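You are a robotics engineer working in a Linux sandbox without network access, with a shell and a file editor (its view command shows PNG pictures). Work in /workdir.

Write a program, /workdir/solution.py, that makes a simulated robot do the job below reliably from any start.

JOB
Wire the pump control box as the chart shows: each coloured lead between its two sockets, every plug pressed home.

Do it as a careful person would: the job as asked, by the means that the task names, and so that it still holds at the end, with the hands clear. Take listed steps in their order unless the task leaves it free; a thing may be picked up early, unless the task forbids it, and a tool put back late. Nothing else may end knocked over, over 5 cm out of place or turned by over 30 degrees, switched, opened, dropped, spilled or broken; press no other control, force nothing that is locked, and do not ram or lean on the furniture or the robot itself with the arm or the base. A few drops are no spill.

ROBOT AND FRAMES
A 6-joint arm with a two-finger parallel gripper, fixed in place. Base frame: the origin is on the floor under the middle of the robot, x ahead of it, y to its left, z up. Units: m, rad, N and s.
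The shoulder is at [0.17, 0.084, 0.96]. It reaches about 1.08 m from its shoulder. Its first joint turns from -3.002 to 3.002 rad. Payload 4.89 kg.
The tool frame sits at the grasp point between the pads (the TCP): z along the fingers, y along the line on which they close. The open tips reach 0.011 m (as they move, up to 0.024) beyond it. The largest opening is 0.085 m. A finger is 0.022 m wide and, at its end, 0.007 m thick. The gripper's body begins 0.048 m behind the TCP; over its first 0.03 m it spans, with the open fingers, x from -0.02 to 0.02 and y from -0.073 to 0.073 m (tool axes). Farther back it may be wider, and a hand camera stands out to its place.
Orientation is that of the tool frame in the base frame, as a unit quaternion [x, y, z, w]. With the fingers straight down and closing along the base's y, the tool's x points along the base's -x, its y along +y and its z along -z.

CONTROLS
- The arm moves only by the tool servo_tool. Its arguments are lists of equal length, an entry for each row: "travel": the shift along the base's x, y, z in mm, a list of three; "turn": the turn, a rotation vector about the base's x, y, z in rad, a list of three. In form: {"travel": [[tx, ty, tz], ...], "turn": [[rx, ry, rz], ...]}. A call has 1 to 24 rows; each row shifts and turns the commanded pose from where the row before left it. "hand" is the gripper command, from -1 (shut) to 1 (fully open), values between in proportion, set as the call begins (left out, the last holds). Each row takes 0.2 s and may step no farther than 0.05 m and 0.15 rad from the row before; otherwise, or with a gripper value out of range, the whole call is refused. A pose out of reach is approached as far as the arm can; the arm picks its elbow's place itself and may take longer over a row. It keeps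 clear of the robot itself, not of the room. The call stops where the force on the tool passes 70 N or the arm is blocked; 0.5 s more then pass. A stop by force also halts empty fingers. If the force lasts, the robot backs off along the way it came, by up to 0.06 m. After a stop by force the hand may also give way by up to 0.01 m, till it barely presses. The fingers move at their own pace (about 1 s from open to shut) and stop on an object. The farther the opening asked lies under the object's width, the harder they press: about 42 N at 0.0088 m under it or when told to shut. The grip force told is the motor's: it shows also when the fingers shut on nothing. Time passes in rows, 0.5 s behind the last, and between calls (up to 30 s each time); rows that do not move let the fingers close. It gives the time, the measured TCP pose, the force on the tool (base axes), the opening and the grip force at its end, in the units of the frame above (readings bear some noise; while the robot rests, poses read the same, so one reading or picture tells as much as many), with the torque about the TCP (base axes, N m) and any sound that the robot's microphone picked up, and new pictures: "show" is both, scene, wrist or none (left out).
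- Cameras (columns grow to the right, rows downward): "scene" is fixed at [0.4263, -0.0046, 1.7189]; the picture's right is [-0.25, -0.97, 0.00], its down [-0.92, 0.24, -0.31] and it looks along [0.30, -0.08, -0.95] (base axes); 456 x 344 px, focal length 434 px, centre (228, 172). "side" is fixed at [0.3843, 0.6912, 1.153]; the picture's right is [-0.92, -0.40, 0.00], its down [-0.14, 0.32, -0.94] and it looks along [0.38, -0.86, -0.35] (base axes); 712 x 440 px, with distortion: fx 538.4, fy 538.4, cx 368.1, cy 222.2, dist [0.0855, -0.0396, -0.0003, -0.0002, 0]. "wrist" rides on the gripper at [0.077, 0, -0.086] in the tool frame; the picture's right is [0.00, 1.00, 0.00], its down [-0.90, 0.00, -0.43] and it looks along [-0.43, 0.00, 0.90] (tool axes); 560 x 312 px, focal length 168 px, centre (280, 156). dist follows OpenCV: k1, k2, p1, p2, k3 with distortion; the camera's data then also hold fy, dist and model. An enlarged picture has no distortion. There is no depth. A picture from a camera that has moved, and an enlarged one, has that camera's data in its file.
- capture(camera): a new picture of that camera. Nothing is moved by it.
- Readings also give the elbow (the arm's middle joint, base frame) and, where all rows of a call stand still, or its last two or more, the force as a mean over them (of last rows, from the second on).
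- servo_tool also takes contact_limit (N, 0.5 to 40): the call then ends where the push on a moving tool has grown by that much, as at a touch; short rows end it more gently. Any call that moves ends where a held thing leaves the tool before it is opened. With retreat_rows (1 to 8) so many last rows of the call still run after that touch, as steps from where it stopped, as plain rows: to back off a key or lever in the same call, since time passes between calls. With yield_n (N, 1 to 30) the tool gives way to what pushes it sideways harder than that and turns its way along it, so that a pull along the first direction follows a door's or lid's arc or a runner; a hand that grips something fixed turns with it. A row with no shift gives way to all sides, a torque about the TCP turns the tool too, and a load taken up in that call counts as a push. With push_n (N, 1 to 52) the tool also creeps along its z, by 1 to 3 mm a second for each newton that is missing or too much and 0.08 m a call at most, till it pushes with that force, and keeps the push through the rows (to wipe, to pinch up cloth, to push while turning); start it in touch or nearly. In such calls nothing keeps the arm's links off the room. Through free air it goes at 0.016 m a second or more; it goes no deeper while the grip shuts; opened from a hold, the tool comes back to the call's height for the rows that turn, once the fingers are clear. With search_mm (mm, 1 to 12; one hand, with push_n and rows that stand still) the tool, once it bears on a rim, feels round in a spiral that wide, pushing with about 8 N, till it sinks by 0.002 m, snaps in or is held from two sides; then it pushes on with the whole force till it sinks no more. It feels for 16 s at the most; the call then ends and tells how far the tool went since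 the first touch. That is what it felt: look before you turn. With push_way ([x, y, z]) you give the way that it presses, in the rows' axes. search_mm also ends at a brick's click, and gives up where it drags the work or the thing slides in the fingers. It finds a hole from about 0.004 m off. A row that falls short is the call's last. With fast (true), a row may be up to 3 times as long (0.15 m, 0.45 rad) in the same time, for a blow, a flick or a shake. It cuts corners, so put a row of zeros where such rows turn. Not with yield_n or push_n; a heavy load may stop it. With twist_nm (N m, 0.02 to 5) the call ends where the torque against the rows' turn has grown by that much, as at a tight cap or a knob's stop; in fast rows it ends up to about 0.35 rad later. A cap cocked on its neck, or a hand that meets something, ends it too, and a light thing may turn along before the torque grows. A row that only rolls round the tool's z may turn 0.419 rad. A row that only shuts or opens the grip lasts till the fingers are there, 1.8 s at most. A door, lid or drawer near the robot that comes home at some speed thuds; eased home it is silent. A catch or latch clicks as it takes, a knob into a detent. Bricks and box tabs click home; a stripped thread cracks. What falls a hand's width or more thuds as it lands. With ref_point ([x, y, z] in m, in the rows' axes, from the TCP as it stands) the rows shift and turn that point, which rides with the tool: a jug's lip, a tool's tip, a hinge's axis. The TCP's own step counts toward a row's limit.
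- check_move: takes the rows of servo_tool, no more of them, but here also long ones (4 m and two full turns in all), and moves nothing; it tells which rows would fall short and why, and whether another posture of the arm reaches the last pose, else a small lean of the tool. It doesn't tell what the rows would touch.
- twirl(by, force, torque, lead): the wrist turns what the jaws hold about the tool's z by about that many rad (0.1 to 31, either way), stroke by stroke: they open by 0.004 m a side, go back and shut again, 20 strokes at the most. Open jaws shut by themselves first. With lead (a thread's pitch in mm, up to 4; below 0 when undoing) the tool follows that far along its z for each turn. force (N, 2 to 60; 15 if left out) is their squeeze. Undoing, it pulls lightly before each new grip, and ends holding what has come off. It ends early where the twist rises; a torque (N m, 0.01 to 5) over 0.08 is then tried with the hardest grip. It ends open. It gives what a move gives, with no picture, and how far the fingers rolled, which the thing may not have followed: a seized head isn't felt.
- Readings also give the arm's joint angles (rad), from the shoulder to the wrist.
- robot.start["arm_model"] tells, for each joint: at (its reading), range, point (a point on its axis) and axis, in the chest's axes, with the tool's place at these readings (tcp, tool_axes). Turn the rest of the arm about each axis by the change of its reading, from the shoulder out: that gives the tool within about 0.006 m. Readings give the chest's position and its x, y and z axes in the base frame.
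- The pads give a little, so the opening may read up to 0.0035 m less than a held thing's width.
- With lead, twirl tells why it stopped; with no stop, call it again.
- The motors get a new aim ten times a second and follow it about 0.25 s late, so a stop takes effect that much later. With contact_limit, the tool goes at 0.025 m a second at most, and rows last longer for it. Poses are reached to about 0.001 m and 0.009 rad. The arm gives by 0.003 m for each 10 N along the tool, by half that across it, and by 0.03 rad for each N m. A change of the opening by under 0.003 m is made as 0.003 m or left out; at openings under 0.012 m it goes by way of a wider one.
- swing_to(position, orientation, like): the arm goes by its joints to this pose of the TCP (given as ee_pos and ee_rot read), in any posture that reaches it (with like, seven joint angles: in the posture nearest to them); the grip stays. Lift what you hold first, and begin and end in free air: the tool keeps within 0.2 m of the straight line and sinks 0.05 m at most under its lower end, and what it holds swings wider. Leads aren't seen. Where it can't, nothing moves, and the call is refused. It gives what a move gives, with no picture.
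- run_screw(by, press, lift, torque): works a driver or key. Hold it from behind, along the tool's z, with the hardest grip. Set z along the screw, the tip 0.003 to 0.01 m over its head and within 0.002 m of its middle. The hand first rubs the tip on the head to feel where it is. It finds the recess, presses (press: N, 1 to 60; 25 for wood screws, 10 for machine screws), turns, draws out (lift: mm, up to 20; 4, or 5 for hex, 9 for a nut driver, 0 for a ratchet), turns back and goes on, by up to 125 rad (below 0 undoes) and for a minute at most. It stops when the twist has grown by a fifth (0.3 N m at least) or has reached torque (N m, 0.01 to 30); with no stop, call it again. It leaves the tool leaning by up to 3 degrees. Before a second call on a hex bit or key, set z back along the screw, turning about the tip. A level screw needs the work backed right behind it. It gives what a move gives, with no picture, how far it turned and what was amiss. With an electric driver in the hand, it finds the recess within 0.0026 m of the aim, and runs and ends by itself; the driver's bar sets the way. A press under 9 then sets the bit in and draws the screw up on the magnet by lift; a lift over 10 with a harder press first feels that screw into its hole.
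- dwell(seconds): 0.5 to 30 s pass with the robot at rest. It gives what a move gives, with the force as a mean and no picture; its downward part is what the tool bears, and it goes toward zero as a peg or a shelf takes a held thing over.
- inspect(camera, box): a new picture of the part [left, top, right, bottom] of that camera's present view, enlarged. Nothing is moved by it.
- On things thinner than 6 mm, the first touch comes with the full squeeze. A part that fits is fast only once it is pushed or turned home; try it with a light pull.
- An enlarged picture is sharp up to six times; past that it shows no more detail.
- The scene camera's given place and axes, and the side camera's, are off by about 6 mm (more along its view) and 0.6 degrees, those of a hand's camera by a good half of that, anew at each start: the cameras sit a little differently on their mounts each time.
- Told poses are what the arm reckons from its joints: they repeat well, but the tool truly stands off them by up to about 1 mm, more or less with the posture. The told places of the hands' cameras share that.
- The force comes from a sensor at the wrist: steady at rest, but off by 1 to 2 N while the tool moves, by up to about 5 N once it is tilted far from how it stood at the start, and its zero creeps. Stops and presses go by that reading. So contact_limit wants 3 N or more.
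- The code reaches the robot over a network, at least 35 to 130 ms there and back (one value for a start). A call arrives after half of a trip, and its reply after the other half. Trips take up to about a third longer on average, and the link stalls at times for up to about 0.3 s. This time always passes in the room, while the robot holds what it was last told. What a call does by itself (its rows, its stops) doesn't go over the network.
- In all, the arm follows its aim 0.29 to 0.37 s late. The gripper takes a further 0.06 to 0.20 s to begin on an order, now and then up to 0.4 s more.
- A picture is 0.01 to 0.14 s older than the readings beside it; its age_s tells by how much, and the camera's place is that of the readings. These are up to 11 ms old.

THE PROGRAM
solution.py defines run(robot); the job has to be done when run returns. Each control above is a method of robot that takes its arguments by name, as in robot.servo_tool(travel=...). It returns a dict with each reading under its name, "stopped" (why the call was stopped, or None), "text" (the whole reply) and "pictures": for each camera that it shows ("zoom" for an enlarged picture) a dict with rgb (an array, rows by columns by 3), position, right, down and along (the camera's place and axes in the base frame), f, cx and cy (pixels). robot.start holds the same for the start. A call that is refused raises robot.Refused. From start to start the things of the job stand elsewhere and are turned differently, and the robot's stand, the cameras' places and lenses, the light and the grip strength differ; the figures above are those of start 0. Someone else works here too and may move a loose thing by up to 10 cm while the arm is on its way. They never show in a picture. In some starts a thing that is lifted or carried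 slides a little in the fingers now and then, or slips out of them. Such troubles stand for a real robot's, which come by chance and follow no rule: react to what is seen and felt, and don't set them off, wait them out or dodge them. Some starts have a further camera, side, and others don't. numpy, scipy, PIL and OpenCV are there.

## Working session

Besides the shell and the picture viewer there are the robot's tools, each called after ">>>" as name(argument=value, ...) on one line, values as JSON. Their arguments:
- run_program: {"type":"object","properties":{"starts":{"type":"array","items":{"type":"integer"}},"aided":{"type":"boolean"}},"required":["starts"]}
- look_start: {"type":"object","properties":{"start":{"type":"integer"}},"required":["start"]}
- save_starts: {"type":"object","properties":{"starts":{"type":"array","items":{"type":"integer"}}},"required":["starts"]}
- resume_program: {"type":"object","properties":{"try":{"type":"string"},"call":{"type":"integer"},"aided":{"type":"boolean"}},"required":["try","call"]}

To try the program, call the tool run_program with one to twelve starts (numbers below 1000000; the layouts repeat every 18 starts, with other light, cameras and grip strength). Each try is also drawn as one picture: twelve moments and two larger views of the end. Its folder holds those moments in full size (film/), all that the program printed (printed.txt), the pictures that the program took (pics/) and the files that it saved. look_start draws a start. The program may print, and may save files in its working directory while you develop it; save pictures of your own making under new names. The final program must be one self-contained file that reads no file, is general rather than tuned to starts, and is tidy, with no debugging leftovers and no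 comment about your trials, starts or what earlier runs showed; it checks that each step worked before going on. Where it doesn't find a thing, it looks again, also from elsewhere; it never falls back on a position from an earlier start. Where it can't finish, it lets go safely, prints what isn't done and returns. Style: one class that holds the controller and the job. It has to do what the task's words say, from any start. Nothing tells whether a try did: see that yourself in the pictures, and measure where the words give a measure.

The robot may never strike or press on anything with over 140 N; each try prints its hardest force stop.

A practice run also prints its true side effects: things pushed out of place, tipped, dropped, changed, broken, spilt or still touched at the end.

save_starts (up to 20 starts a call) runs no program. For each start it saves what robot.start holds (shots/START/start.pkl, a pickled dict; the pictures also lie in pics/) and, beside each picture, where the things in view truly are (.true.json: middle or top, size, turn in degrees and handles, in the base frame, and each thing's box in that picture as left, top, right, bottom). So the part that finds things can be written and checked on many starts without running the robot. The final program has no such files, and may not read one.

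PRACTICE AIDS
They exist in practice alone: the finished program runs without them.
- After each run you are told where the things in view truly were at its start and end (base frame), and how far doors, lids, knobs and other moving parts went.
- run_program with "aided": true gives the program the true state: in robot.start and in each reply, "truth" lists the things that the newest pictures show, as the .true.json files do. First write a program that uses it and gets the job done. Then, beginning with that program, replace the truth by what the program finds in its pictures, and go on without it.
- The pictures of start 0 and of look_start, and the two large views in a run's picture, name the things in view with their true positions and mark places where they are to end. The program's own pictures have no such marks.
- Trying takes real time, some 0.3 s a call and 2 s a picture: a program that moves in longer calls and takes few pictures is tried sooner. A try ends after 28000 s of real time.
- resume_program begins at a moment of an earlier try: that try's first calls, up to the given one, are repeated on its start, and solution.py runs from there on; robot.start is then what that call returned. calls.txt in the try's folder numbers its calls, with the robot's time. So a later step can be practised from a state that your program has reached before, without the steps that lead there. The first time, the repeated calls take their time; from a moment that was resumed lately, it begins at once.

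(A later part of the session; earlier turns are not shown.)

```bash
cd /workdir; sed -n 820,1190p dev/job.py
```

```text
                    for elevations in over_box if self.over_box(point) else [(70, 50)]:
                        yield point, elevations

    def locate(self, colour, most):
        """The lead's loose plugs and the views that show them best."""
        best, shown_in = [], []
        for point, elevations in self.searches(colour):
            found, views = self.look_at(colour, point, elevations)
            if found and (not best or found[0][0] > best[0][0]):
                best, shown_in = found[:most], views
                if best[0][0] > 0.65:
                    break
        self.loose[colour] = best
        return [plug for _, plug in best], shown_in

    def partner(self, colour):
        """The lead's other plug as it hangs from the held one, or None."""
        held, drop = middle(in_room(self.pose, self.held)), self.drop(colour)
        around = held + block_of_points((-0.14, -0.14, -drop - 0.07), (0.14, 0.14, 0.02), 0.004)
        for half in (0.09, 0.2):
            self.let_hang()
            view = self.colour_view(self.picture(held - drop * UP - 0.03 * self.front, half), colour)
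            beside = np.linalg.norm(np.cross(unit(around - view["eye"]), held - view["eye"]), axis=1) > 0.012
            found = []
            for _, guess in find_plugs([view], around[beside], HANGING)[:3]:
                close = self.colour_view(self.picture(middle(guess), 0.03), colour)
                sight = middle(guess) - close["eye"]
                ray = block_of_points((-0.04, -0.04, 0.6), (0.041, 0.041, 1.4), 0.016) * np.linalg.norm(sight)
                found += find_plugs([close], close["eye"] + ray @ frame(sight, UP).T, HANGING)[:1]
                if found and found[-1][0] > 0.9:
                    break
            for score, plug in distinct(found)[:1]:
                if score > 0.6:
                    return plug
        return None

    def rise(self, views, colour, socket):
        """How far the views show the colour's plug standing out of the socket; infinite if it is not in it."""
        point, views = self.sockets()[socket], [self.colour_view(view, colour) for view in views]
        plug = fit_plug(views, Plug(point, UP), IN_SOCKET)
        if max(score_of([view], plug) for view in views) < 0.25 or any(find_ring(view, point, 0.002) is not None for view in views):
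            return np.inf
        return plug.shoulder[2] - point[2]

    # Planning

    def drop(self, colour):
        """About how far a lead's plug hangs below the held one; a lead is the longer the wider its span."""
        a, b = LAYOUT[list(self.wiring[colour])]
        return 1.25 * np.linalg.norm(a - b) - 0.04

    def grasps(self, plug, pitches, depths=(0.0057,)):
        """The clear ways to take the plug, each with its cost."""
        others = [plug_balls(other) for found in self.loose.values() for score, other in found[:2]
                  if score > 0.45 and np.linalg.norm(middle(other) - middle(plug)) > 0.01]
        others, arches = np.vstack(others + [np.zeros((0, 4))]), self.arches()
        top = frame(plug.axis, UP + 0.001 * self.front)[:, 0]
        for pitch, depth, turn in product(pitches, depths, range(-180, 180, 10)):
            grasp = Grasp(plug, spin(plug.axis * np.radians(turn)) @ top, pitch, depth)
            poses = [shifted(grasp_pose(grasp), back * way_off(grasp.side)) for back in (0, 0.01, 0.025, 0.045)]
            slack = min(self.slack(poses[0]), self.slack(poses[-1]))
            if slack < 0:
                continue
            balls = np.vstack([self.body(pose, AJAR) for pose in poses])
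            if (balls[:, 2] - balls[:, 3]).min() < self.bench - 0.0005:
                continue
            room, to_cables = min(self.clearance(balls), self.gap(balls, others)), self.gap(balls, arches)
            if room > 0.0008 and (to_cables > 0 or self.brush_cables):
                cost = abs(pitch - pitches[0]) / 20 + (depths[0] - depth) / 0.002 + 2 * self.times_tried(poses[0][0], 0.004)
                yield cost + shortfall(room, 0.006) + shortfall(slack, 0.02) + 2 * shortfall(to_cables, 0.012), grasp

    def times_tried(self, points, within):
        return sum(np.linalg.norm(points - tried, axis=-1) < within for tried in self.tried)

    def insertions(self, socket, held):
        """The clear ways to seat the held plug in the socket: cost, the hand's lean and the tool's axes."""
        arches = self.arches()
        for turn in range(-105, 106, 15):
            lean = self.round_from_front(turn)
            pose = upright_pose(held, self.sockets()[socket], lean)
            slack = min(self.slack(pose), self.slack(shifted(pose, 0.1 * UP)))
            balls = np.vstack([self.body(shifted(pose, back * way_off(lean)), AJAR) for back in (0, 0.02, 0.04)])
            room = self.gap(balls, self.standing_plugs())
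            if slack > 0.005 and room > 0.002 and self.clearance(balls) > 0.001:
                cost = abs(turn) / 150 + shortfall(room, 0.008) + shortfall(slack, 0.04)
                yield cost + 2 * shortfall(self.gap(balls, arches), 0.012), lean, pose[1]

    def standing_room(self, long):
        """Spots where a hanging plug can be stood, and their cost: on the blocks or, for a long lead, the bench."""
        spots = plane_grid(self.box[:3], self.box_axes, (0.21, 0.27), 0.003).reshape(-1, 3)
        if long:
            spots = spots[::3] - BOX_HEIGHT * UP
            margin = (self.distance_to_fixtures(spots) - 0.02) / 2
            taken = np.mean([~self.bare(spots + 0.04 * way) for way in LYING.axes[::3]], 0)
        else:
            u, v, _ = ((spots - self.box[:3]) @ self.box_axes).T[..., None]
            front, back, right, left, _ = PARTS[:5].T
            margin, taken = np.minimum(np.minimum(u - front, back - u), np.minimum(v - right, left - v)).max(1), 0
        spots, cost = spots[margin > 0.008], (6 * shortfall(margin, 0.022) + 12 * taken)[margin > 0.008]
        things = np.vstack([self.arches(), self.standing_plugs()])
        if len(things):
            cost += 8 * shortfall(np.linalg.norm(spots[:, None, :2] - things[:, :2], axis=-1).min(1), 0.036)
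        return spots, cost + 3 * self.times_tried(spots, 0.02)

    def first_endings(self, held, colour, hang):
        """Cost, socket, lean and the spot for the partner, whose tip hangs so from the held one's in tool axes."""
        pair, drop = self.wiring[colour], self.drop(colour)
        long = drop > 0.08
        spots, room = self.standing_room(long)
        for socket, target in (pair, pair[::-1]):
            offsets = (spots - self.sockets()[socket]) * [1, 1, 0]
            apart = np.linalg.norm(offsets, axis=1)
            usual = room + np.linalg.norm(spots - self.sockets()[target], axis=1) / 0.06 + 8 * shortfall(apart, SPREAD)
            for cost, lean, R in self.insertions(socket, held):
                if long:
                    strain = (apart - 0.11 - 0.15 * drop) / 0.03
                else:
                    strain = np.linalg.norm(offsets - SPREAD * unit(R @ hang * [1, 1, 0]), axis=1) / 0.03
                costs = usual + strain ** 2 + 6 * np.maximum(0, unit(offsets) @ lean + 0.3 * long)
                yield cost + 0.5 * costs.min(), socket, lean, spots[np.argmin(costs)]

    def second_endings(self, held, socket, first):
        """Cost and lean for a lead's second plug; a far stretched cable is kept off the fingers."""
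        span = self.sockets()[first] - self.sockets()[socket]
        for cost, lean, _ in self.insertions(socket, held):
            yield cost + (1 + unit(span) @ lean) * (np.linalg.norm(span) / 0.2) ** 2, lean

    def choose_grasp(self, colour, plugs):
        """The best grasp that lets a plug be seated straight away, or None."""
        options, endings = [], {}
        socket, first = sorted(self.wiring[colour], key=self.seated.__contains__)
        for plug in plugs:
            for cost, grasp in self.grasps(plug, (35, 45)):
                hand, held = partner_side(grasp, plugs), in_hand(grasp_pose(grasp), plug)
                kind = grasp.pitch, hand
                if kind not in endings and first in self.seated:
                    endings[kind] = list(self.second_endings(held, socket, first))
                elif kind not in endings:
                    endings[kind] = [(end[0], end[2]) for end in self.first_endings(held, colour, (-0.5, hand, 0.4))]
                options += [(cost + ending + twist(grasp, lean), grasp) for ending, lean in endings[kind]]
        return cheapest(options)

    def places(self, drop):
        """Plugs laid flat on bare bench where the lead has room and can be taken well, each with its cost."""
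        now = in_room(self.pose, self.held)
        spots = plane_grid(self.box[:3] + (RADIUS - BOX_HEIGHT) * UP, self.box_axes, (0.2, 0.46), 0.02).reshape(-1, 3)
        footprint = block_of_points((-0.02, -0.05, 0), (0.11 + 0.3 * drop, 0.051, 0.001), 0.01)
        for axis in LYING.axes[::2]:
            points = spots[:, None] + footprint @ frame(UP, axis).T - RADIUS * UP
            taken = 1 - self.bare(points.reshape(-1, 3)).reshape(len(spots), -1).mean(1)
            for spot, share in zip(spots[taken < 0.2], taken[taken < 0.2]):
                plug = Plug(spot, axis)
                poses = grasp_pose(Grasp(plug, UP, 35, 0.0057)), laid_pose(self.held, plug)
                if all(self.slack(shifted(pose, 0.05 * UP)) > 0.04 and self.clearance(self.body(pose, AJAR)) > 0.012
                       for pose in poses):
                    yield 40 * share + np.linalg.norm(spot - now.shoulder) / 0.2 + 0.5 * (1 - axis @ now.axis), plug

    # Handling

    def holds(self):
        return 0.009 < self.state["opening"] < 0.0155

    def take(self, colour, grasp, views):
        """Grips the plug, if a last look finds it still there."""
        pose, way = grasp_pose(grasp), way_off(grasp.side)
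        if self.travel(shifted(pose, 0.035 * way)):
            self.grip(AJAR)
            view = self.colour_view(self.picture(middle(grasp.plug), 0.03), colour)
            plug = self.settle(views + [view], grasp.plug)
            if score_of([view], plug) > 0.35 and self.close_on(grasp._replace(plug=plug)):
                return True
        self.tried += [pose[0], middle(grasp.plug)]
        return False

    def close_on(self, grasp):
        pose = grasp_pose(grasp)
        if self.servo([shifted(pose, 0.01 * way_off(grasp.side))], contact_limit=6):
            self.servo([pose], contact_limit=5)
        if np.linalg.norm(self.pose[0] - pose[0]) < 0.0025:
            self.held = in_hand(self.pose, grasp.plug)
            self.grip(SHUT)
            if self.holds():
                return True
        self.let_go(grasp.side)
        return False

    def let_go(self, side):
        """Opens and backs off to that side; a cable that catches is stripped off along the fingers."""
        self.grip(AJAR)
        self.held = None
        for _ in range(3):
            if self.servo([self.within_reach(shifted(self.pose, 0.045 * way_off(side)))], contact_limit=5):
                return
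            back = self.pose[0] - 0.01 * way_off(side), self.pose[1]
            self.servo([back, shifted(back, -0.03 * back[1][:, 2])], contact_limit=5)

    def put_down(self):
        """Lowers what is still held till it rests on something, and lets go."""
        if self.holds():
            self.servo([shifted(self.pose, (self.bench - self.pose[0][2]) * UP)], contact_limit=4)
        self.let_go(unit(-self.pose[1][:, 2] * [1, 1, 0.1]))

    def lift(self, height):
        return self.servo([shifted(self.pose, 0.012 * UP), self.within_reach(shifted(self.pose, height * UP))]) and self.holds()

    def lay_down(self, colour, side):
        """Lays the held lead on a free part of the bench, its other plug first and off to that side."""
        drop = self.drop(colour)
        plug = cheapest(self.places(drop))
        if plug is not None and self.lift(0.08):
            pose = laid_pose(self.held, plug)
            above = shifted(pose, (drop + 0.07) * UP + (0.04 + 0.4 * drop) * plug.axis + 0.05 * side * pose[1][:, 1])
            if self.travel(self.within_reach(above), drop + np.array([0.07, 0.13, 0.19])):
                self.servo([shifted(pose, 0.012 * UP)], 0.02)
                self.loose[colour] = [(1, plug)]
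        self.put_down()

    def seat(self, socket, lean):
        """Feels the held plug into the socket, presses it home and lets go of it there."""
        over = upright_pose(self.held, self.sockets()[socket] + (PIN + 0.004) * UP, lean)
        for reach, force in ((5, 22), (7, 26), (11, 28)):
            self.servo([over], 0.015, contact_limit=8)
            if not self.holds():
                return False
            self.stay(push_n=force, push_way=[0, 0, -1], search_mm=reach)
            if "snap" in self.state["text"]:
                self.seated.add(socket)
                self.let_go(lean)
                return True
            self.servo([shifted(self.pose, (over[0] - self.pose[0]) * UP + 0.004 * UP)])
        return False

    def carry_to_box(self, colour):
        """Brings the held lead before the box, high enough to hang free."""
        height = self.drop(colour) + 0.12
        point = self.sockets()[list(self.wiring[colour])].mean(0)
        point += (0.15 - (point - self.box[:3]) @ self.front) * self.front + height * UP
        return self.lift(0.07) and self.travel(upright_pose(self.held, point, self.front), (height, height + 0.05))

    def seat_first(self, colour):
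        """Stands the lead's hanging plug on a flat spot, where it can be taken next, and seats the held one."""
        partner = self.partner(colour)
        hang = -0.02 * self.front - self.drop(colour) * UP
        if partner is not None:
            hang = tip(partner) - tip(in_room(self.pose, self.held))
        hang = hang @ self.pose[1]
        ending = cheapest((cost, rest) for cost, *rest in self.first_endings(self.held, colour, hang))
        if ending is None or not self.holds():
            return False
        socket, lean, spot = ending
        over = upright_pose(self.held, self.sockets()[socket] + 0.022 * UP, lean)
        touching = upright_pose(self.held, spot - over[1] @ hang + PIN * UP, lean)
        if not self.travel(shifted(touching, (self.pose[0] - touching[0]) * UP), (0,)):
            return False
        self.let_hang()
        self.tried.append(spot)
        self.loose[colour] = [(0, Plug(spot + PIN * UP, UP))]
        landing = shifted(touching, max(-0.01, over[0][2] - 0.004 - touching[0][2]) * UP)
        return self.servo([landing], 0.015) and self.travel(over, (0,)) and self.seat(socket, lean)

    def seat_second(self, colour, grasp):
        socket, first = sorted(self.wiring[colour], key=self.seated.__contains__)
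        lean = cheapest((cost + twist(grasp, lean), lean) for cost, lean in self.second_endings(self.held, socket, first))
        if lean is None or not self.lift(0.014):
            return False
        self.loose[colour] = [(0, Plug(self.sockets()[socket], UP))]
        over = upright_pose(self.held, self.sockets()[socket] + 0.022 * UP, lean)
        return self.travel(over, (0, 0.05, 0.08)) and self.seat(socket, lean)

    # The job

    def advance(self, colour):
        """One step with a lead: seats a plug, or else puts the lead where that can be done."""
        seated = self.seated.intersection(self.wiring[colour])
        plugs, views = self.locate(colour, 2 - len(seated))
        grasp = self.choose_grasp(colour, plugs)
        if seated:
            if grasp is None:
                self.free_socket(colour, seated.pop())
            elif self.take(colour, grasp, views) and not self.seat_second(colour, grasp):
                self.put_down()
            return
        steep = (option for plug in plugs for option in self.grasps(plug, (75, 90, 60, 105, 120), (0.0057, 0.003)))
        ready, grasp = grasp is not None, grasp or cheapest(steep)
        if grasp is None:
            self.brush_cables = True
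        elif self.take(colour, grasp, views) and not (ready and self.carry_to_box(colour) and self.seat_first(colour)):
            if self.holds():
                self.lay_down(colour, partner_side(grasp, plugs))
            else:
                self.let_go(self.front)

    def free_socket(self, colour, socket):
        """Counts the socket's plug as loose, so that it is sought there and taken anew."""
        self.seated.remove(socket)
        self.loose[colour] = [(0, Plug(self.sockets()[socket], UP))]

    def press_again(self, colour, socket, rise, views):
        """Presses home a plug that stands a little out of its socket."""
        self.seated.remove(socket)
        grasp = cheapest(self.grasps(Plug(self.sockets()[socket] + rise * UP, UP), (35, 45)))
        if grasp is not None and self.take(colour, grasp, [self.colour_view(view, colour) for view in views]):
            self.stay(push_n=24, push_way=[0, 0, -1], search_mm=1)
            self.let_go(grasp.side)
        self.seated.add(socket)

    def check(self, colours, sights):
        """Looks whether the leads' plugs are home and sees to those that are not; tells whether all were."""
        plugs = [(colour, socket) for colour in colours for socket in self.seated.intersection(self.wiring[colour])]
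        points = self.sockets()[[socket for colour in colours for socket in self.wiring[colour]]]
        centre, half = points.mean(0) + 0.01 * UP, 0.03 + np.ptp(points, axis=0).max() / 3
        wide, sound = [self.look_from(centre, turn, elevation, half) for turn, elevation in sights], True
        for colour, socket in plugs:
            if self.rise(wide, colour, socket) > 0.001:
                close = [self.look_from(self.sockets()[socket], turn, 48, 0.04) for turn in (-45, 10, 45)]
                rise = self.rise(close, colour, socket)
                if rise > 0.005:
                    self.free_socket(colour, socket)
                elif rise > 0.0012:
                    self.press_again(colour, socket, rise, close)
                sound &= rise <= 0.0012
        return sound

    def is_wired(self, colour):
        return self.seated.issuperset(self.wiring[colour])

    def wire(self, colour):
        self.tried = []
        for step in range(12):
            self.brush_cables |= step >= 7
            if not self.is_wired(colour):
                self.advance(colour)
            elif self.check([colour], ((-25, 30), (25, 30))):
                self.loose.pop(colour, None)
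                break
        self.brush_cables = False

    def work(self):
        """Wires the leads from the back of the box to its front, so that the hand has a free way to each."""
        self.find_box()
        self.read_chart()
        self.calibrate()
        self.survey()
        order = sorted(self.wiring, key=lambda colour: -LAYOUT[list(self.wiring[colour]), 0].sum())
        for _ in range(3):
            for colour in order:
                if not self.is_wired(colour):
                    self.wire(colour)
            if self.check(order, ((30, 40), (0, 50), (-30, 40))) and len(self.seated) == len(SOCKETS):
                return
        empty = [name for socket, name in enumerate(SOCKETS) if socket not in self.seated]
        raise Unfinished("no plug is home in " + ", ".join(empty) if empty else "a plug is not quite home")

    def withdraw(self):
        """Lets go of anything held and takes the hand well clear of the box."""
        if self.held is not None:
            self.put_down()
        if self.box is not None:
            self.travel(self.within_reach(view_pose(self.box[:3], self.front, 55, 0.36)))

    def run(self):
        try:
            self.work()
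            print("All leads are wired as the chart shows.")
        except (Unfinished, self.robot.Refused) as trouble:
            print(f"Not done: {trouble}.")
        self.withdraw()


def run(robot):
    BoxWiring(robot).run()
```

```bash
cd /workdir; cat dev/dbg.py; cat dev/odd.py; cat dev/pk.py; cat /tmp/ed.py; ls runs | tail -30; nproc; df -h /workdir | tail -1
```

```text
import sys,pickle,time,os
sys.path.insert(0,'/workdir/dev')
from job import *
import job
np.set_printoptions(precision=4,suppress=True,linewidth=200)
KEEP=('mount','box','chart','white','wiring','seated','loose','held','overview','shoulder','upper_arm','forearm','wrist_offset','wrist_link','hand_length','roll_limit')
class Spy:
    """counts calls"""
    def __init__(s,r,n=0): s.r=r; s.n=n; s.start=r.start; s.Refused=r.Refused
    def __getattr__(s,k):
        f=getattr(s.r,k)
        def g(**kw):
            s.n+=1; s.last=f(**kw); return s.last
        return g
class Dbg(BoxWiring):
    def save(s,name):
        d={k:getattr(s,k) for k in KEEP}; d['overview']=[dict(v,rgb=v['rgb'].astype(np.uint8)) for v in s.overview]; d['n']=s.robot.n; d['start']={k:s.robot.start[k] for k in ('arm_model','pictures','chest position')}
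        pickle.dump(d,open(f'/workdir/dev/states/{name}.pkl','wb')); print('==',name,'call',s.robot.n)
    @classmethod
    def load(cls,robot,name):
        d=pickle.load(open(f'/workdir/dev/states/{name}.pkl','rb'))
        r=Spy(robot,d['n']); r.start={**robot.start,**d['start']}
        s=cls(r)
        for k in KEEP: setattr(s,k,d.get(k))
        return s
    def loc(s,p): return ((np.asarray(p)-s.box[:3])@s.box_axes*1000).round(1)
    def rep(s,tag):
        l=s.state
        tip=s.loc(in_room(s.pose,s.held).shoulder) if s.held is not None else s.loc(s.pose[0])
        print(f"#{s.robot.n} {tag} t={l['clock']} at={tip} F={l['wrist_force']} T={l['wrist_torque']} open={l['opening']} stop={str(l['stopped'])[:70]}", [x for x in l['text'].split('\n') if not x.startswith(('clock','ee_','wrist_','opening','grip_','joint','elbow','chest'))])
    def pl(s,p): return '(%.0f %.0f %.0f|%.2f %.2f %.2f)'%(*s.loc(p.shoulder),*(p.axis@s.box_axes))
    def ang(s,v): return round(np.degrees(np.arctan2(-(v@s.box_axes)[1],-(v@s.box_axes)[0])))
    def look_at(s,c,point,*a):
        found,views=super().look_at(c,point,*a); print(f'#{s.robot.n} look',c,s.loc(point).round(),*a,[f'{sc:.2f} {s.pl(p)}' for sc,p in found]); return found,views
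    def survey(s):
        super().survey(); print(f'#{s.robot.n} survey',' '.join(c+':'+','.join(f'{sc:.2f}' for sc,p in f[:3]) for c,f in s.loose.items()))
    def take(s,c,g,v):
        r=super().take(c,g,v); print(f'#{s.robot.n}  take',r,s.loc(g.plug.shoulder).round(),g.pitch,s.ang(g.side),g.depth,s.state['opening']); return r
    def partner(s,c):
        h=super().partner(c); print(f'#{s.robot.n}  partner',h and (((tip(h)-tip(in_room(s.pose,s.held)))@s.box_axes*1000).round(),(h.axis@s.box_axes).round(2)),[s.loc(t['centre'])-s.loc(middle(h)) for t in s.robot.last.get('truth',[]) if h and t['name']==c+' plug']); return h
    def seat(s,k,lean):
        print('  seat',NAMES[k],s.ang(lean),'spot',s.tried and s.loc(s.tried[-1])); return super().seat(k,lean)
    def lay_down(s,c,side):
        super().lay_down(c,side); print(f'#{s.robot.n}  laid',s.loose[c] and s.pl(s.loose[c][0][1]),side)
    def stay(s,**k):
        super().stay(**k)
        if 'push_n' in k: print(f'#{s.robot.n}  press',s.state['clock'],s.loc(in_room(s.pose,s.held).shoulder),[x.replace('the tool went since the first touch','went') for x in s.state['text'].split('\n') if x.startswith(('the tool','heard'))])
    def servo(s,poses,*a,**k):
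        r=super().servo(poses,*a,**k); e=np.linalg.norm(s.pose[0]-poses[-1][0])*1000
        if not r or e>4 or 'heard' in s.state['text']: s.rep(f'   servo err {e:.1f}')
        return r
    def travel(s,*a,**k):
        r=super().travel(*a,**k)
        if not r: print(f'#{s.robot.n}   travel failed',s.loc(a[0][0]),s.slack(a[0]))
        return r
    def wire(s,c):
        if s.is_wired(c): return
        s.save(f'{s.name}_{c}'); super().wire(c); print('DONE',c,s.is_wired(c),s.state['clock'])
    def rise(s,views,c,k):
        r=super().rise(views,c,k); s.homes.append(f'{c[:3]}:{r*1000:.1f}'); return r
    def check(s,cs,*a):
        if len(cs)>1: s.save(f'{s.name}_check')
        s.homes=[]; r=super().check(cs,*a); print(f'#{s.robot.n}','CHECK' if len(cs)>1 else ' rise',r,' '.join(s.homes)); return r
    def press_again(s,c,k,*a):
        print(f'#{s.robot.n} AGAIN',c,NAMES[k]); super().press_again(c,k,*a)
    def free_socket(s,c,k):
        print(f'#{s.robot.n} FREE',c,NAMES[k]); super().free_socket(c,k)
    def put_down(s):
        super().put_down(); s.rep('put down')
    def run(s):
        import io,contextlib
        class Tee(io.StringIO):
            pass
        f=open('log.txt','w',buffering=1)
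        with contextlib.redirect_stdout(f): super().run()
        f.close(); L=open('log.txt').read().split('\n')
        print(f"looks {sum(' look ' in l for l in L)} surveys {sum(' survey ' in l for l in L)} presses {sum(' press ' in l for l in L)} laid {sum(' laid ' in l for l in L)} take-fails {sum('take False' in l for l in L)} no-partner {sum('partner None' in l for l in L)} freed {sum(' FREE ' in l for l in L)} again {sum(' AGAIN ' in l for l in L)} pops {sum('pop' in l for l in L)} servo {sum('servo err' in l for l in L)} travel {sum('travel failed' in l for l in L)}")
        print(*[l for l in L if 'CHECK' in l or l.startswith(('All','Not'))],sep='\n')
    name=os.path.basename(os.getcwd())
    def picture(s,*a):
        v=super().picture(*a)
        d={k:v[k] for k in v if k not in('rgb','fingers')}; d['pose']=s.pose; d['opening']=s.state['opening']; d['held']=s.held
        pickle.dump(d,open(f'v{s.robot.n}.pkl','wb')); return v
def load_view(f,s,rng=0.27):
    import json
    c=json.load(open(f.replace('.png','.json'))); rgb=cv2.imread(f)[:,:,::-1].astype(np.float32)
    v={'rgb':rgb,'f':c['f'],'range':rng,'centre':np.array([c['cx'],c['cy']])-0.5,'told':(np.array(c['position']),np.column_stack([c[k] for k in('right','down','along')])),'fingers':np.zeros(rgb.shape[:2],bool)}
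    return mounted(v,s.mount)
def offline(name):
    class R: start={}; Refused=Exception
    R.start=pickle.load(open('/workdir/shots/0/start.pkl','rb'))
    return Dbg.load(R,name)
def overlay(v,plugs,scale=3,half=0.035,showmap=False):
    c=project(v,middle(plugs[0])); h=half*v['f']/v['range']; k=150/h*scale/2
    M=np.array([[k,0,75*scale-k*c[0]],[0,k,75*scale-k*c[1]]])
    src=np.dstack([np.nan_to_num(v['map'],nan=.4)*255]*3) if showmap else v['rgb']
    im=np.clip(cv2.warpAffine(src,M,(150*scale,150*scale),flags=cv2.INTER_CUBIC),0,255).astype(np.uint8)[:,:,::-1].copy()
    for p,col in zip(plugs,[(0,255,255),(255,0,255),(255,255,0)]*3):
        for q in np.vstack([outline_pixels(v,p.shoulder[None],p.axis[None],[0])[0,0],project(v,p.shoulder-PIN*p.axis)]): cv2.circle(im,tuple(np.int32(np.round(M@np.r_[q,1]))),1,col,-1)
    return im

def getview(run,k,s):
    import pk
    f=pk.table(run)[k]; d=os.path.dirname(f)+f'/../v{k}.pkl'
    v=load_view(f,s)
    if os.path.exists(d):
        v.update(pickle.load(open(d,'rb'))); p,R=v['pose']; v['fingers']=covered(v,*(p+finger_corners(v['opening'])@R.T))
    return v
# odd.py run... : prints only the leads that did not go the plain way
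import sys,glob,re
for pat in sys.argv[1:]:
  for d in sorted(glob.glob(f'/workdir/runs/{pat}*')):
    try: t=open(d+'/log.txt').read()
    except OSError: continue
    print('=====',d.split('/')[-1])
    for b in re.split(r'(?m)^(?===)',t)[1:]:
        if 'check call' in b.split('\n')[0] and 'CHECK True' in b: continue
        lay=b.count(' laid ')
        if b.count(' look ')>2+lay or b.count(' press ')!=2 or b.count('servo err')>lay or 'False' in b or 'None [' in b.replace('stop=None','') or 'failed' in b or lay>1:
            print('\n'.join(re.sub(r'stop=stopped in row \d+: the force on the tool changed by as much as.*?(\[|$)',r'TOUCH \1',l).replace('went: ','').replace('heard: ','')[:190] for l in b.strip().split('\n')))
# pk.py run cols scale call numbers...  -> montage of the inspect pictures of these calls
import sys,glob,os
sys.path.insert(0,'/workdir/dev')
import cv2,numpy as np
def table(run):
    run=glob.glob(f'/workdir/runs/{run}*')[0]
    calls=[int(l.split()[0]) for l in open(run+'/calls.txt') if l.split() and l.split()[-1]=='inspect']
    fs=sorted(glob.glob(run+'/pics/*zoom.png'),key=lambda f:int(os.path.basename(f).split('_')[0]))
    return dict(zip(calls[::-1],fs[::-1]))
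if __name__=='__main__':
    T=table(sys.argv[1]); cols=int(sys.argv[2]); sc=float(sys.argv[3]); want=[]
    for a in sys.argv[4:]:
        lo,hi=(a.split('-')*2)[:2]; want+=[k for k in sorted(T) if int(lo)<=k<=int(hi)]
    ims=[]
    for k in want:
        im=cv2.resize(cv2.imread(T[k])[::-1,::-1],(int(560*sc),int(312*sc)),interpolation=cv2.INTER_AREA); cv2.putText(im,str(k),(3,16),0,0.6,(0,255,255),2); ims.append(im)
    ims+=[ims[0]*0]*(-len(ims)%cols)
    cv2.imwrite('/workdir/dev/m1.png',np.vstack([np.hstack(ims[i:i+cols]) for i in range(0,len(ims),cols)]))
import re
src=open('/workdir/dev/job.py').read()
def method(name,new):
    global src
    m=re.search(r'^    def %s\(.*?(?=^    def |^    @|^    # [A-Z]|^def |\Z)'%name,src,re.S|re.M)
    assert m,name
    src=src[:m.start()]+(new.strip('\n')+'\n\n' if new.strip() else '')+src[m.end():]
def rep(a,b):
    global src
    assert src.count(a)==1,(a,src.count(a))
    src=src.replace(a,b)
def save(): open('/workdir/dev/job.py','w').write(src.rstrip('\n')+'\n')
004_start0
005_start0
006_start0
007_start0
008_start0
008_start17
009_start1
009_start12
009_start13
009_start15
009_start3
009_start4
009_start5
009_start7
009_start8
009_start9
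010_start12
011_start12
012_start12
013_start1
014_start1
015_start1
016_start0
016_start2
017_start0
017_start10
017_start2
017_start6
018_start0
019_start0
2
/dev/vda        252G  2.8G   79G   4% /
```

```bash
cd /workdir; python3 dev/odd.py 017_start0 017_start2 017_start6 | cut -c1-200
```

```text
===== 017_start0
== 017_start0_black call 21
#25 look black [ 117. -217.  -36.] (70, 50) ['0.81 (108 -201 -36|-0.30 -0.95 0.00)', '0.78 (148 -214 -36|-0.30 -0.96 0.00)']
#31  take True [ 108. -201.  -36.] 35 -17 0.0057 0.012
#38  partner (array([123.,  -3.,   1.]), array([-0.77,  0.04,  0.64])) []
  seat motor COM 90 spot [ 54. -60.   0.]
#44  press 75.8 [  58.3 -116.     1.6] ['[0.0002, -0.0014, -0.0078]', 'snap']
#50 look black [ 54. -60.  22.] (22, 13) []
#54 look black [ 54. -60.  22.] (62, 45) []
#63 survey brown:0.99,0.99,0.66 red:0.97,0.96,0.55 orange:0.96,0.95,0.57 green:1.00,1.00,0.58 blue:0.98,0.97,0.56 purple:0.99,0.98,0.58 black:0.55,0.36,0.32
#67 look black [-246. -524.  -36.] (70, 50) []
#71 look black [ 46. -65.   6.] (70, 55) []
#75 look black [ 46. -65.   6.] (38, 26) []
#79 look black [  33. -128.    6.] (70, 55) []
#83 look black [  33. -128.    6.] (38, 26) []
#83 FREE black motor COM
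#87 look black [  58. -116.   12.] (22, 13) []
#91 look black [  58. -116.   12.] (62, 45) ['0.76 (58 -116 -0|0.00 -0.04 1.00)']
#97  take True [  58. -116.   -0.] 35 -83 0.0057 0.0123
#98    servo err 0.4 t=156.7 at=[  58.3 -116.5   69.6] F=[0.3, -0.4, -1.0] T=[0.0, -0.01, -0.07] open=0.0123 stop=None ['pop']
#103  partner (array([-11., -30., -29.]), array([-0.12, -0.16,  0.98])) []
  seat overload OUT 0 spot [  54. -117.    0.]
#109  press 180.7 [ 53.5 -61.5   0.1] ['[-0.0017, 0.0003, -0.0082]', 'snap']
#115 look black [  54. -117.   22.] (22, 13) ['0.75 (61 -117 9|-0.32 0.15 0.94)']
#120  take True [  61. -117.    9.] 35 17 0.0057 0.0127
  seat motor COM 0 spot [  54. -117.    0.]
#124  press 204.8 [  58.6 -115.6    0.8] ['[-0.001, 0.0006, -0.0079]', 'snap']
#130  rise True bla:0.0 bla:0.1
DONE black True 212.5
== 017_start0_brown call 171
#175 look brown [ 93. 175. -36.] (70, 50) ['0.95 (80 162 -36|-0.08 1.00 0.00)', '0.89 (122 165 -36|-0.08 1.00 0.00)']
#180  take True [ 80. 162. -36.] 35 5 0.0057 0.012
#185  partner (array([  8., -31., -29.]), array([-0.15, -0.15,  0.98])) []
  seat mains L 0 spot [54. 60.  0.]
#191  press 340.2 [ 47.9 116.8   3.7] ['[-0.0037, 0.0011, -0.0036]']
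#194  press 349.9 [ 50.4 116.3   2. ] ['[-0.0048, 0.0, -0.0081]']
#197  press 356.9 [ 51.  116.2  -1.9] ['[-0.0013, 0.0002, -0.007]', 'snap']
#203 look brown [54. 60. 22.] (22, 13) ['1.00 (47 58 9|0.16 0.19 0.97)']
#208  take True [47. 58.  9.] 35 -2 0.0057 0.0123
  seat switch IN 0 spot [54. 60.  0.]
#212  press 381.8 [53.6 62.3 -0.6] ['[-0.0007, -0.0003, -0.0082]', 'snap']
#218  rise True bro:0.3 bro:0.1
DONE brown True 389.4
== 017_start0_orange call 218
#222 look orange [ -24. -238.  -36.] (70, 50) ['0.99 (-54 -236 -36|0.32 -0.95 0.00)', '0.98 (-14 -222 -36|0.32 -0.95 0.00)']
#227  take True [ -54. -236.  -36.] 35 19 0.0057 0.012
#232  partner (array([ 28.,  29., -47.]), array([-0.07,  0.11,  0.99])) []
  seat capacitor C 15 spot [-15.  -6.   0.]
#238  press 439.8 [-28.7 -45.6   4.3] ['[-0.0022, 0.0007, -0.0045]']
#241  press 459.3 [-29.6 -45.5   3.8] ['[-0.0029, 0.0014, -0.0035]']
#242    servo err 7.1 t=460.2 at=[-31.5 -39.   13.8] F=[-1.5, -0.9, -0.3] T=[0.11, -0.22, 0.03] open=0.012 stop=None []
#244  press 466.2 [-27.6 -45.7  -1.3] ['[-0.0027, -0.0005, -0.0103]', 'snap']
#250 look orange [-15.  -6.  22.] (22, 13) ['0.98 (-23 -6 9|0.14 0.12 0.98)']
#255  take True [-23.  -6.   9.] 35 0 0.0057 0.0127
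  seat motor START 0 spot [-15.  -6.   0.]
#259  press 490.4 [  16.8 -115.3   -0. ] ['[-0.0007, 0.0004, -0.0077]', 'snap']
#261    servo err 3.4 t=494.3 at=[ -39.9 -115.    43.7] F=[1.2, 1.7, -0.2] T=[0.02, -0.2, 0.03] open=0.0249 TOUCH ["stopped in row 2: the force on the tool changed by as much as was asked; t
#262    servo err 11.2 t=496.5 at=[ -42.  -115.2   54.9] F=[0.8, 0.7, 0.4] T=[0.04, -0.07, 0.07] open=0.0249 TOUCH ["stopped in row 2: the force on the tool changed by as much as was asked; 
#263    servo err 37.9 t=497.9 at=[ -49.3 -114.2   56. ] F=[2.2, 1.6, -0.2] T=[0.06, -0.1, 0.05] open=0.0243 TOUCH ["stopped in row 1: the force on the tool changed by as much as was asked; 
#264    servo err 16.7 t=499.8 at=[ -47.6 -114.3   63.2] F=[0.8, 0.5, 0.0] T=[0.12, -0.1, 0.1] open=0.0243 TOUCH ["stopped in row 2: the force on the tool changed by as much as was asked; th
#265    servo err 40.9 t=501.0 at=[ -51.6 -114.1   64.2] F=[-1.0, 0.2, 0.2] T=[0.06, -0.22, 0.05] open=0.0249 TOUCH ["stopped in row 1: the force on the tool changed by as much as was asked;
#270  rise True ora:0.6 ora:0.5
DONE orange True 507.2
===== 017_start2
== 017_start2_black call 21
#25 look black [  56. -278.  -36.] (70, 50) ['0.75 (27 -285 -36|0.55 -0.84 0.00)', '0.63 (37 -302 -27|-0.61 0.45 0.65)', '0.63 (68 -264 -44|-0.18 -0.51 0.84)']
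#28  take False [  37. -302.  -27.] 35 66 0.0057 0.0244
#32 look black [  32. -295.  -30.] (70, 50) ['0.70 (27 -285 -36|0.54 -0.84 0.00)', '0.66 (62 -262 -36|0.54 -0.84 0.00)']
#37  take True [  27. -285.  -36.] 75 33 0.0057 0.012
#41    servo err 27.1 t=67.3 at=[  -0.3 -359.6  -35.5] F=[-0.3, -0.2, 1.7] T=[-0.01, -0.06, -0.02] open=0.012 TOUCH ["stopped in row 1: the force on the tool changed by as much as was asked;
#43 put down t=71.0 at=[  -0.8 -414.1   13. ] F=[-0.3, 0.3, 0.2] T=[-0.04, 0.01, -0.03] open=0.0248 stop=None []
#43  laid (0 -360 -36|0.00 -1.00 0.00) 1.0
#47 look black [   0. -372.  -36.] (70, 50) ['0.71 (5 -362 -36|-0.12 -0.99 0.00)', '0.58 (106 -445 -36|-0.95 -0.31 0.00)']
#52  take True [   5. -362.  -36.] 35 -7 0.0057 0.012
#59  partner (array([ 10.,  29., -26.]), array([-0.17,  0.15,  0.97])) []
  seat motor COM 15 spot [ 54. -60.   0.]
#65  press 114.5 [  57.8 -116.1   -0.5] ['[-0.0017, -0.0002, -0.0086]', 'snap']
#71 look black [ 54. -60.  22.] (22, 13) ['0.68 (47 -63 9|0.09 -0.14 0.99)', '0.48 (114 -102 -2|0.08 -0.06 1.00)']
#76  take True [ 47. -63.   9.] 35 2 0.0057 0.0124
  seat overload OUT 0 spot [ 54. -60.   0.]
#80  press 137.7 [ 53.9 -62.1  -0.7] ['[0.0001, 0.0001, -0.0081]', 'snap']
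#86  rise True bla:-0.3 bla:-0.3
DONE black True 145.4
===== 017_start6
== 017_start6_black call 21
#25 look black [  91. -226.  -36.] (70, 50) ['0.75 (72 -224 -36|0.61 -0.79 0.00)', '0.59 (114 -210 -34|-0.65 0.08 0.76)']
#28  take False [ 114. -210.  -34.] 35 115 0.0057 0.0255
#32 look black [  89. -225.  -32.] (70, 50) ['0.77 (73 -224 -36|0.61 -0.79 0.00)', '0.53 (119 -208 -45|-0.46 -0.13 0.88)']
#34  take False [ 119. -208.  -45.] 35 -131 0.0057 0.0255
#38 look black [  91. -226.  -35.] (70, 50) ['0.77 (73 -224 -36|0.61 -0.79 0.00)', '0.59 (106 -198 -36|0.61 -0.79 0.00)', '0.58 (64 -217 8|0.62 -0.78 0.02)']
#43  take True [  73. -224.  -36.] 75 38 0.0057 0.012
#47    servo err 27.5 t=84.8 at=[  99.3 -319.5  -35. ] F=[0.5, 0.5, 2.3] T=[-0.11, 0.04, 0.0] open=0.012 TOUCH ["stopped in row 1: the force on the tool changed by as much as was asked; the 
#49 put down t=88.7 at=[  72.9 -367.3   13.8] F=[1.0, 1.0, 0.1] T=[-0.17, 0.13, 0.01] open=0.0249 stop=None []
#49  laid (100 -320 -36|-0.50 -0.87 0.00) 1.0
#53 look black [  94. -330.  -36.] (70, 50) ['0.74 (100 -320 -36|-0.56 -0.83 0.00)', '0.73 (154 -406 -36|-0.97 -0.24 0.00)']
#58  take True [ 100. -320.  -36.] 35 -34 0.0057 0.012
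#65  partner (array([125.,  -1.,   5.]), array([-0.58,  0.01,  0.81])) []
  seat motor COM 90 spot [ 54. -60.   0.]
#71  press 135.0 [  57.8 -115.9    0.2] ['[0.0, -0.001, -0.0082]', 'snap']
#77 look black [ 54. -60.  22.] (22, 13) []
#81 look black [ 54. -60.  22.] (62, 45) []
#90 survey brown:0.99,0.98,0.42 red:0.90,0.86,0.33 orange:0.97,0.94,0.56 green:1.00,1.00,0.60 blue:0.89,0.85,0.36 purple:1.00,0.99,0.58 black:0.53,0.42,0.35
#94 look black [-244. -524.  -36.] (70, 50) []
#98 look black [-245.  183.  -36.] (70, 50) []
#98 FREE black motor COM
#102 look black [  58. -116.   12.] (22, 13) ['0.48 (12 -137 19|0.60 -0.54 -0.59)', '0.46 (63 -118 1|-0.77 0.36 0.53)']
#106 look black [  58. -116.   12.] (62, 45) ['0.79 (58 -116 0|-0.01 -0.01 1.00)']
#112  take True [  58. -116.    0.] 35 -83 0.0057 0.0123
#113    servo err 0.4 t=204.0 at=[  58.1 -116.4   69.6] F=[-1.5, -1.4, -2.0] T=[0.02, -0.17, 0.16] open=0.0123 stop=None ['pop']
#118  partner (array([ -7., -29., -28.]), array([-0.22, -0.11,  0.97])) []
  seat overload OUT 0 spot [  54. -117.    0.]
#124  press 240.5 [ 51.5 -62.5   3.6] ['[-0.0018, -0.0029, -0.0043]']
#125    servo err 4.7 t=241.4 at=[ 52.6 -58.8  14.5] F=[0.3, 1.0, 0.2] T=[-0.14, 0.08, -0.11] open=0.012 stop=None []
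#127  press 247.8 [ 52.3 -62.2  -1.7] ['[-0.0012, 0.0001, -0.008]', 'snap']
#133 look black [  54. -117.   22.] (22, 13) ['0.68 (52 -114 10|-0.13 0.14 0.98)', '0.49 (53 -110 29|-0.88 -0.45 0.17)']
#138  take True [  52. -114.   10.] 35 5 0.0057 0.0129
  seat motor COM 0 spot [  54. -117.    0.]
#142  press 271.8 [  59.3 -116.4   -0.1] ['[-0.0008, -0.0002, -0.0081]', 'snap']
#148  rise True bla:0.1 bla:0.2
DONE black True 279.5
== 017_start6_orange call 230
#234 look orange [  -2. -209.  -36.] (70, 50) ['0.99 (-18 -200 -36|0.21 -0.98 0.00)', '0.97 (23 -191 -36|0.21 -0.98 0.00)']
#239  take True [ -18. -200.  -36.] 35 12 0.0057 0.012
#244  partner (array([ 29.,  31., -48.]), array([-0.02,  0.12,  0.99])) []
  seat capacitor C 15 spot [-15.  -6.   0.]
#250  press 482.9 [-27.  -46.4   0.3] ['[-0.0013, -0.0007, -0.0083]', 'snap']
#256 look orange [-15.  -6.  22.] (22, 13) ['0.99 (-20 -6 10|0.22 0.14 0.97)']
#261  take True [-20.  -6.  10.] 35 2 0.0057 0.0129
  seat motor START 0 spot [-15.  -6.   0.]
#265  press 507.9 [  16.3 -116.4    0.4] ['[-0.0009, -0.0003, -0.0078]', 'snap']
#267    servo err 5.2 t=511.8 at=[ -40.4 -115.2   42.4] F=[2.8, 2.8, 0.7] T=[-0.16, 0.11, -0.09] open=0.0249 TOUCH ["stopped in row 2: the force on the tool changed by as much as was asked; 
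#268    servo err 10.3 t=514.0 at=[ -43.3 -114.8   54.2] F=[1.7, 2.2, 0.7] T=[-0.17, 0.1, -0.1] open=0.0252 TOUCH ["stopped in row 2: the force on the tool changed by as much as was asked; t
#269    servo err 39.2 t=515.3 at=[ -48.4 -115.1   57. ] F=[2.8, 2.7, -0.1] T=[-0.17, 0.1, -0.1] open=0.0249 TOUCH ["stopped in row 1: the force on the tool changed by as much as was asked; 
#270    servo err 17.6 t=517.4 at=[ -47.4 -115.3   62.6] F=[2.3, 2.6, 0.1] T=[-0.14, 0.1, -0.05] open=0.0249 TOUCH ["stopped in row 2: the force on the tool changed by as much as was asked; 
#271    servo err 40.5 t=518.6 at=[ -51.7 -115.2   64. ] F=[1.2, 1.3, 0.7] T=[-0.14, 0.11, -0.06] open=0.0252 TOUCH ["stopped in row 1: the force on the tool changed by as much as was asked;
#276  rise True ora:0.6 ora:0.5
DONE orange True 525.1
== 017_start6_purple call 317
#321 look purple [-153. -147.  -36.] (70, 50) ['1.00 (-184 -146 -36|0.39 -0.92 0.00)', '1.00 (-145 -130 -36|0.39 -0.92 0.00)']
#326  take True [-184. -146.  -36.] 35 23 0.0057 0.012
#331  partner (array([  50.,    8., -103.]), array([-0.05, -0.15,  0.99])) []
  seat motor MAIN 0 spot [  84. -222.  -42.]
#337  press 652.0 [ -26.2 -116.     3.7] ['[-0.0006, 0.0014, -0.0037]']
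#340  press 658.3 [ -25.4 -116.6   -0.8] ['[-0.0012, -0.0005, -0.0081]', 'snap']
#346 look purple [  84. -222.  -20.] (70, 50) ['1.00 (74 -187 -36|-0.16 0.76 0.63)']
#346 FREE purple motor MAIN
#350 look purple [ -26. -116.   12.] (22, 13) ['0.94 (-26 -116 0|0.06 -0.01 1.00)']
#355  take True [ -26. -116.    0.] 45 -6 0.0057 0.0123
#356    servo err 0.5 t=683.1 at=[ -25.1 -116.5   70.2] F=[0.1, 0.2, -0.5] T=[-0.07, 0.04, -0.07] open=0.0123 stop=None ['pop']
#360  partner (array([  44.,   18., -113.]), array([ 0.02, -0.19,  0.98])) []
  seat motor MAIN -15 spot [ -18. -228.  -42.]
#366  press 707.3 [ -25.3 -117.2    0. ] ['[-0.0008, 0.0004, -0.0081]', 'snap']
#372 look purple [ -18. -228.  -20.] (70, 50) ['0.98 (-10 -181 -35|0.49 0.58 0.65)']
#377  take True [ -10. -181.  -35.] 45 79 0.0057 0.0123
  seat capacitor B 0 spot [ -18. -228.  -42.]
#381  press 735.2 [-26.2  -0.5   0.9] ['[-0.0011, -0.0002, -0.0085]', 'snap']
#387  rise True pur:0.2 pur:0.4
DONE purple True 743.2
```

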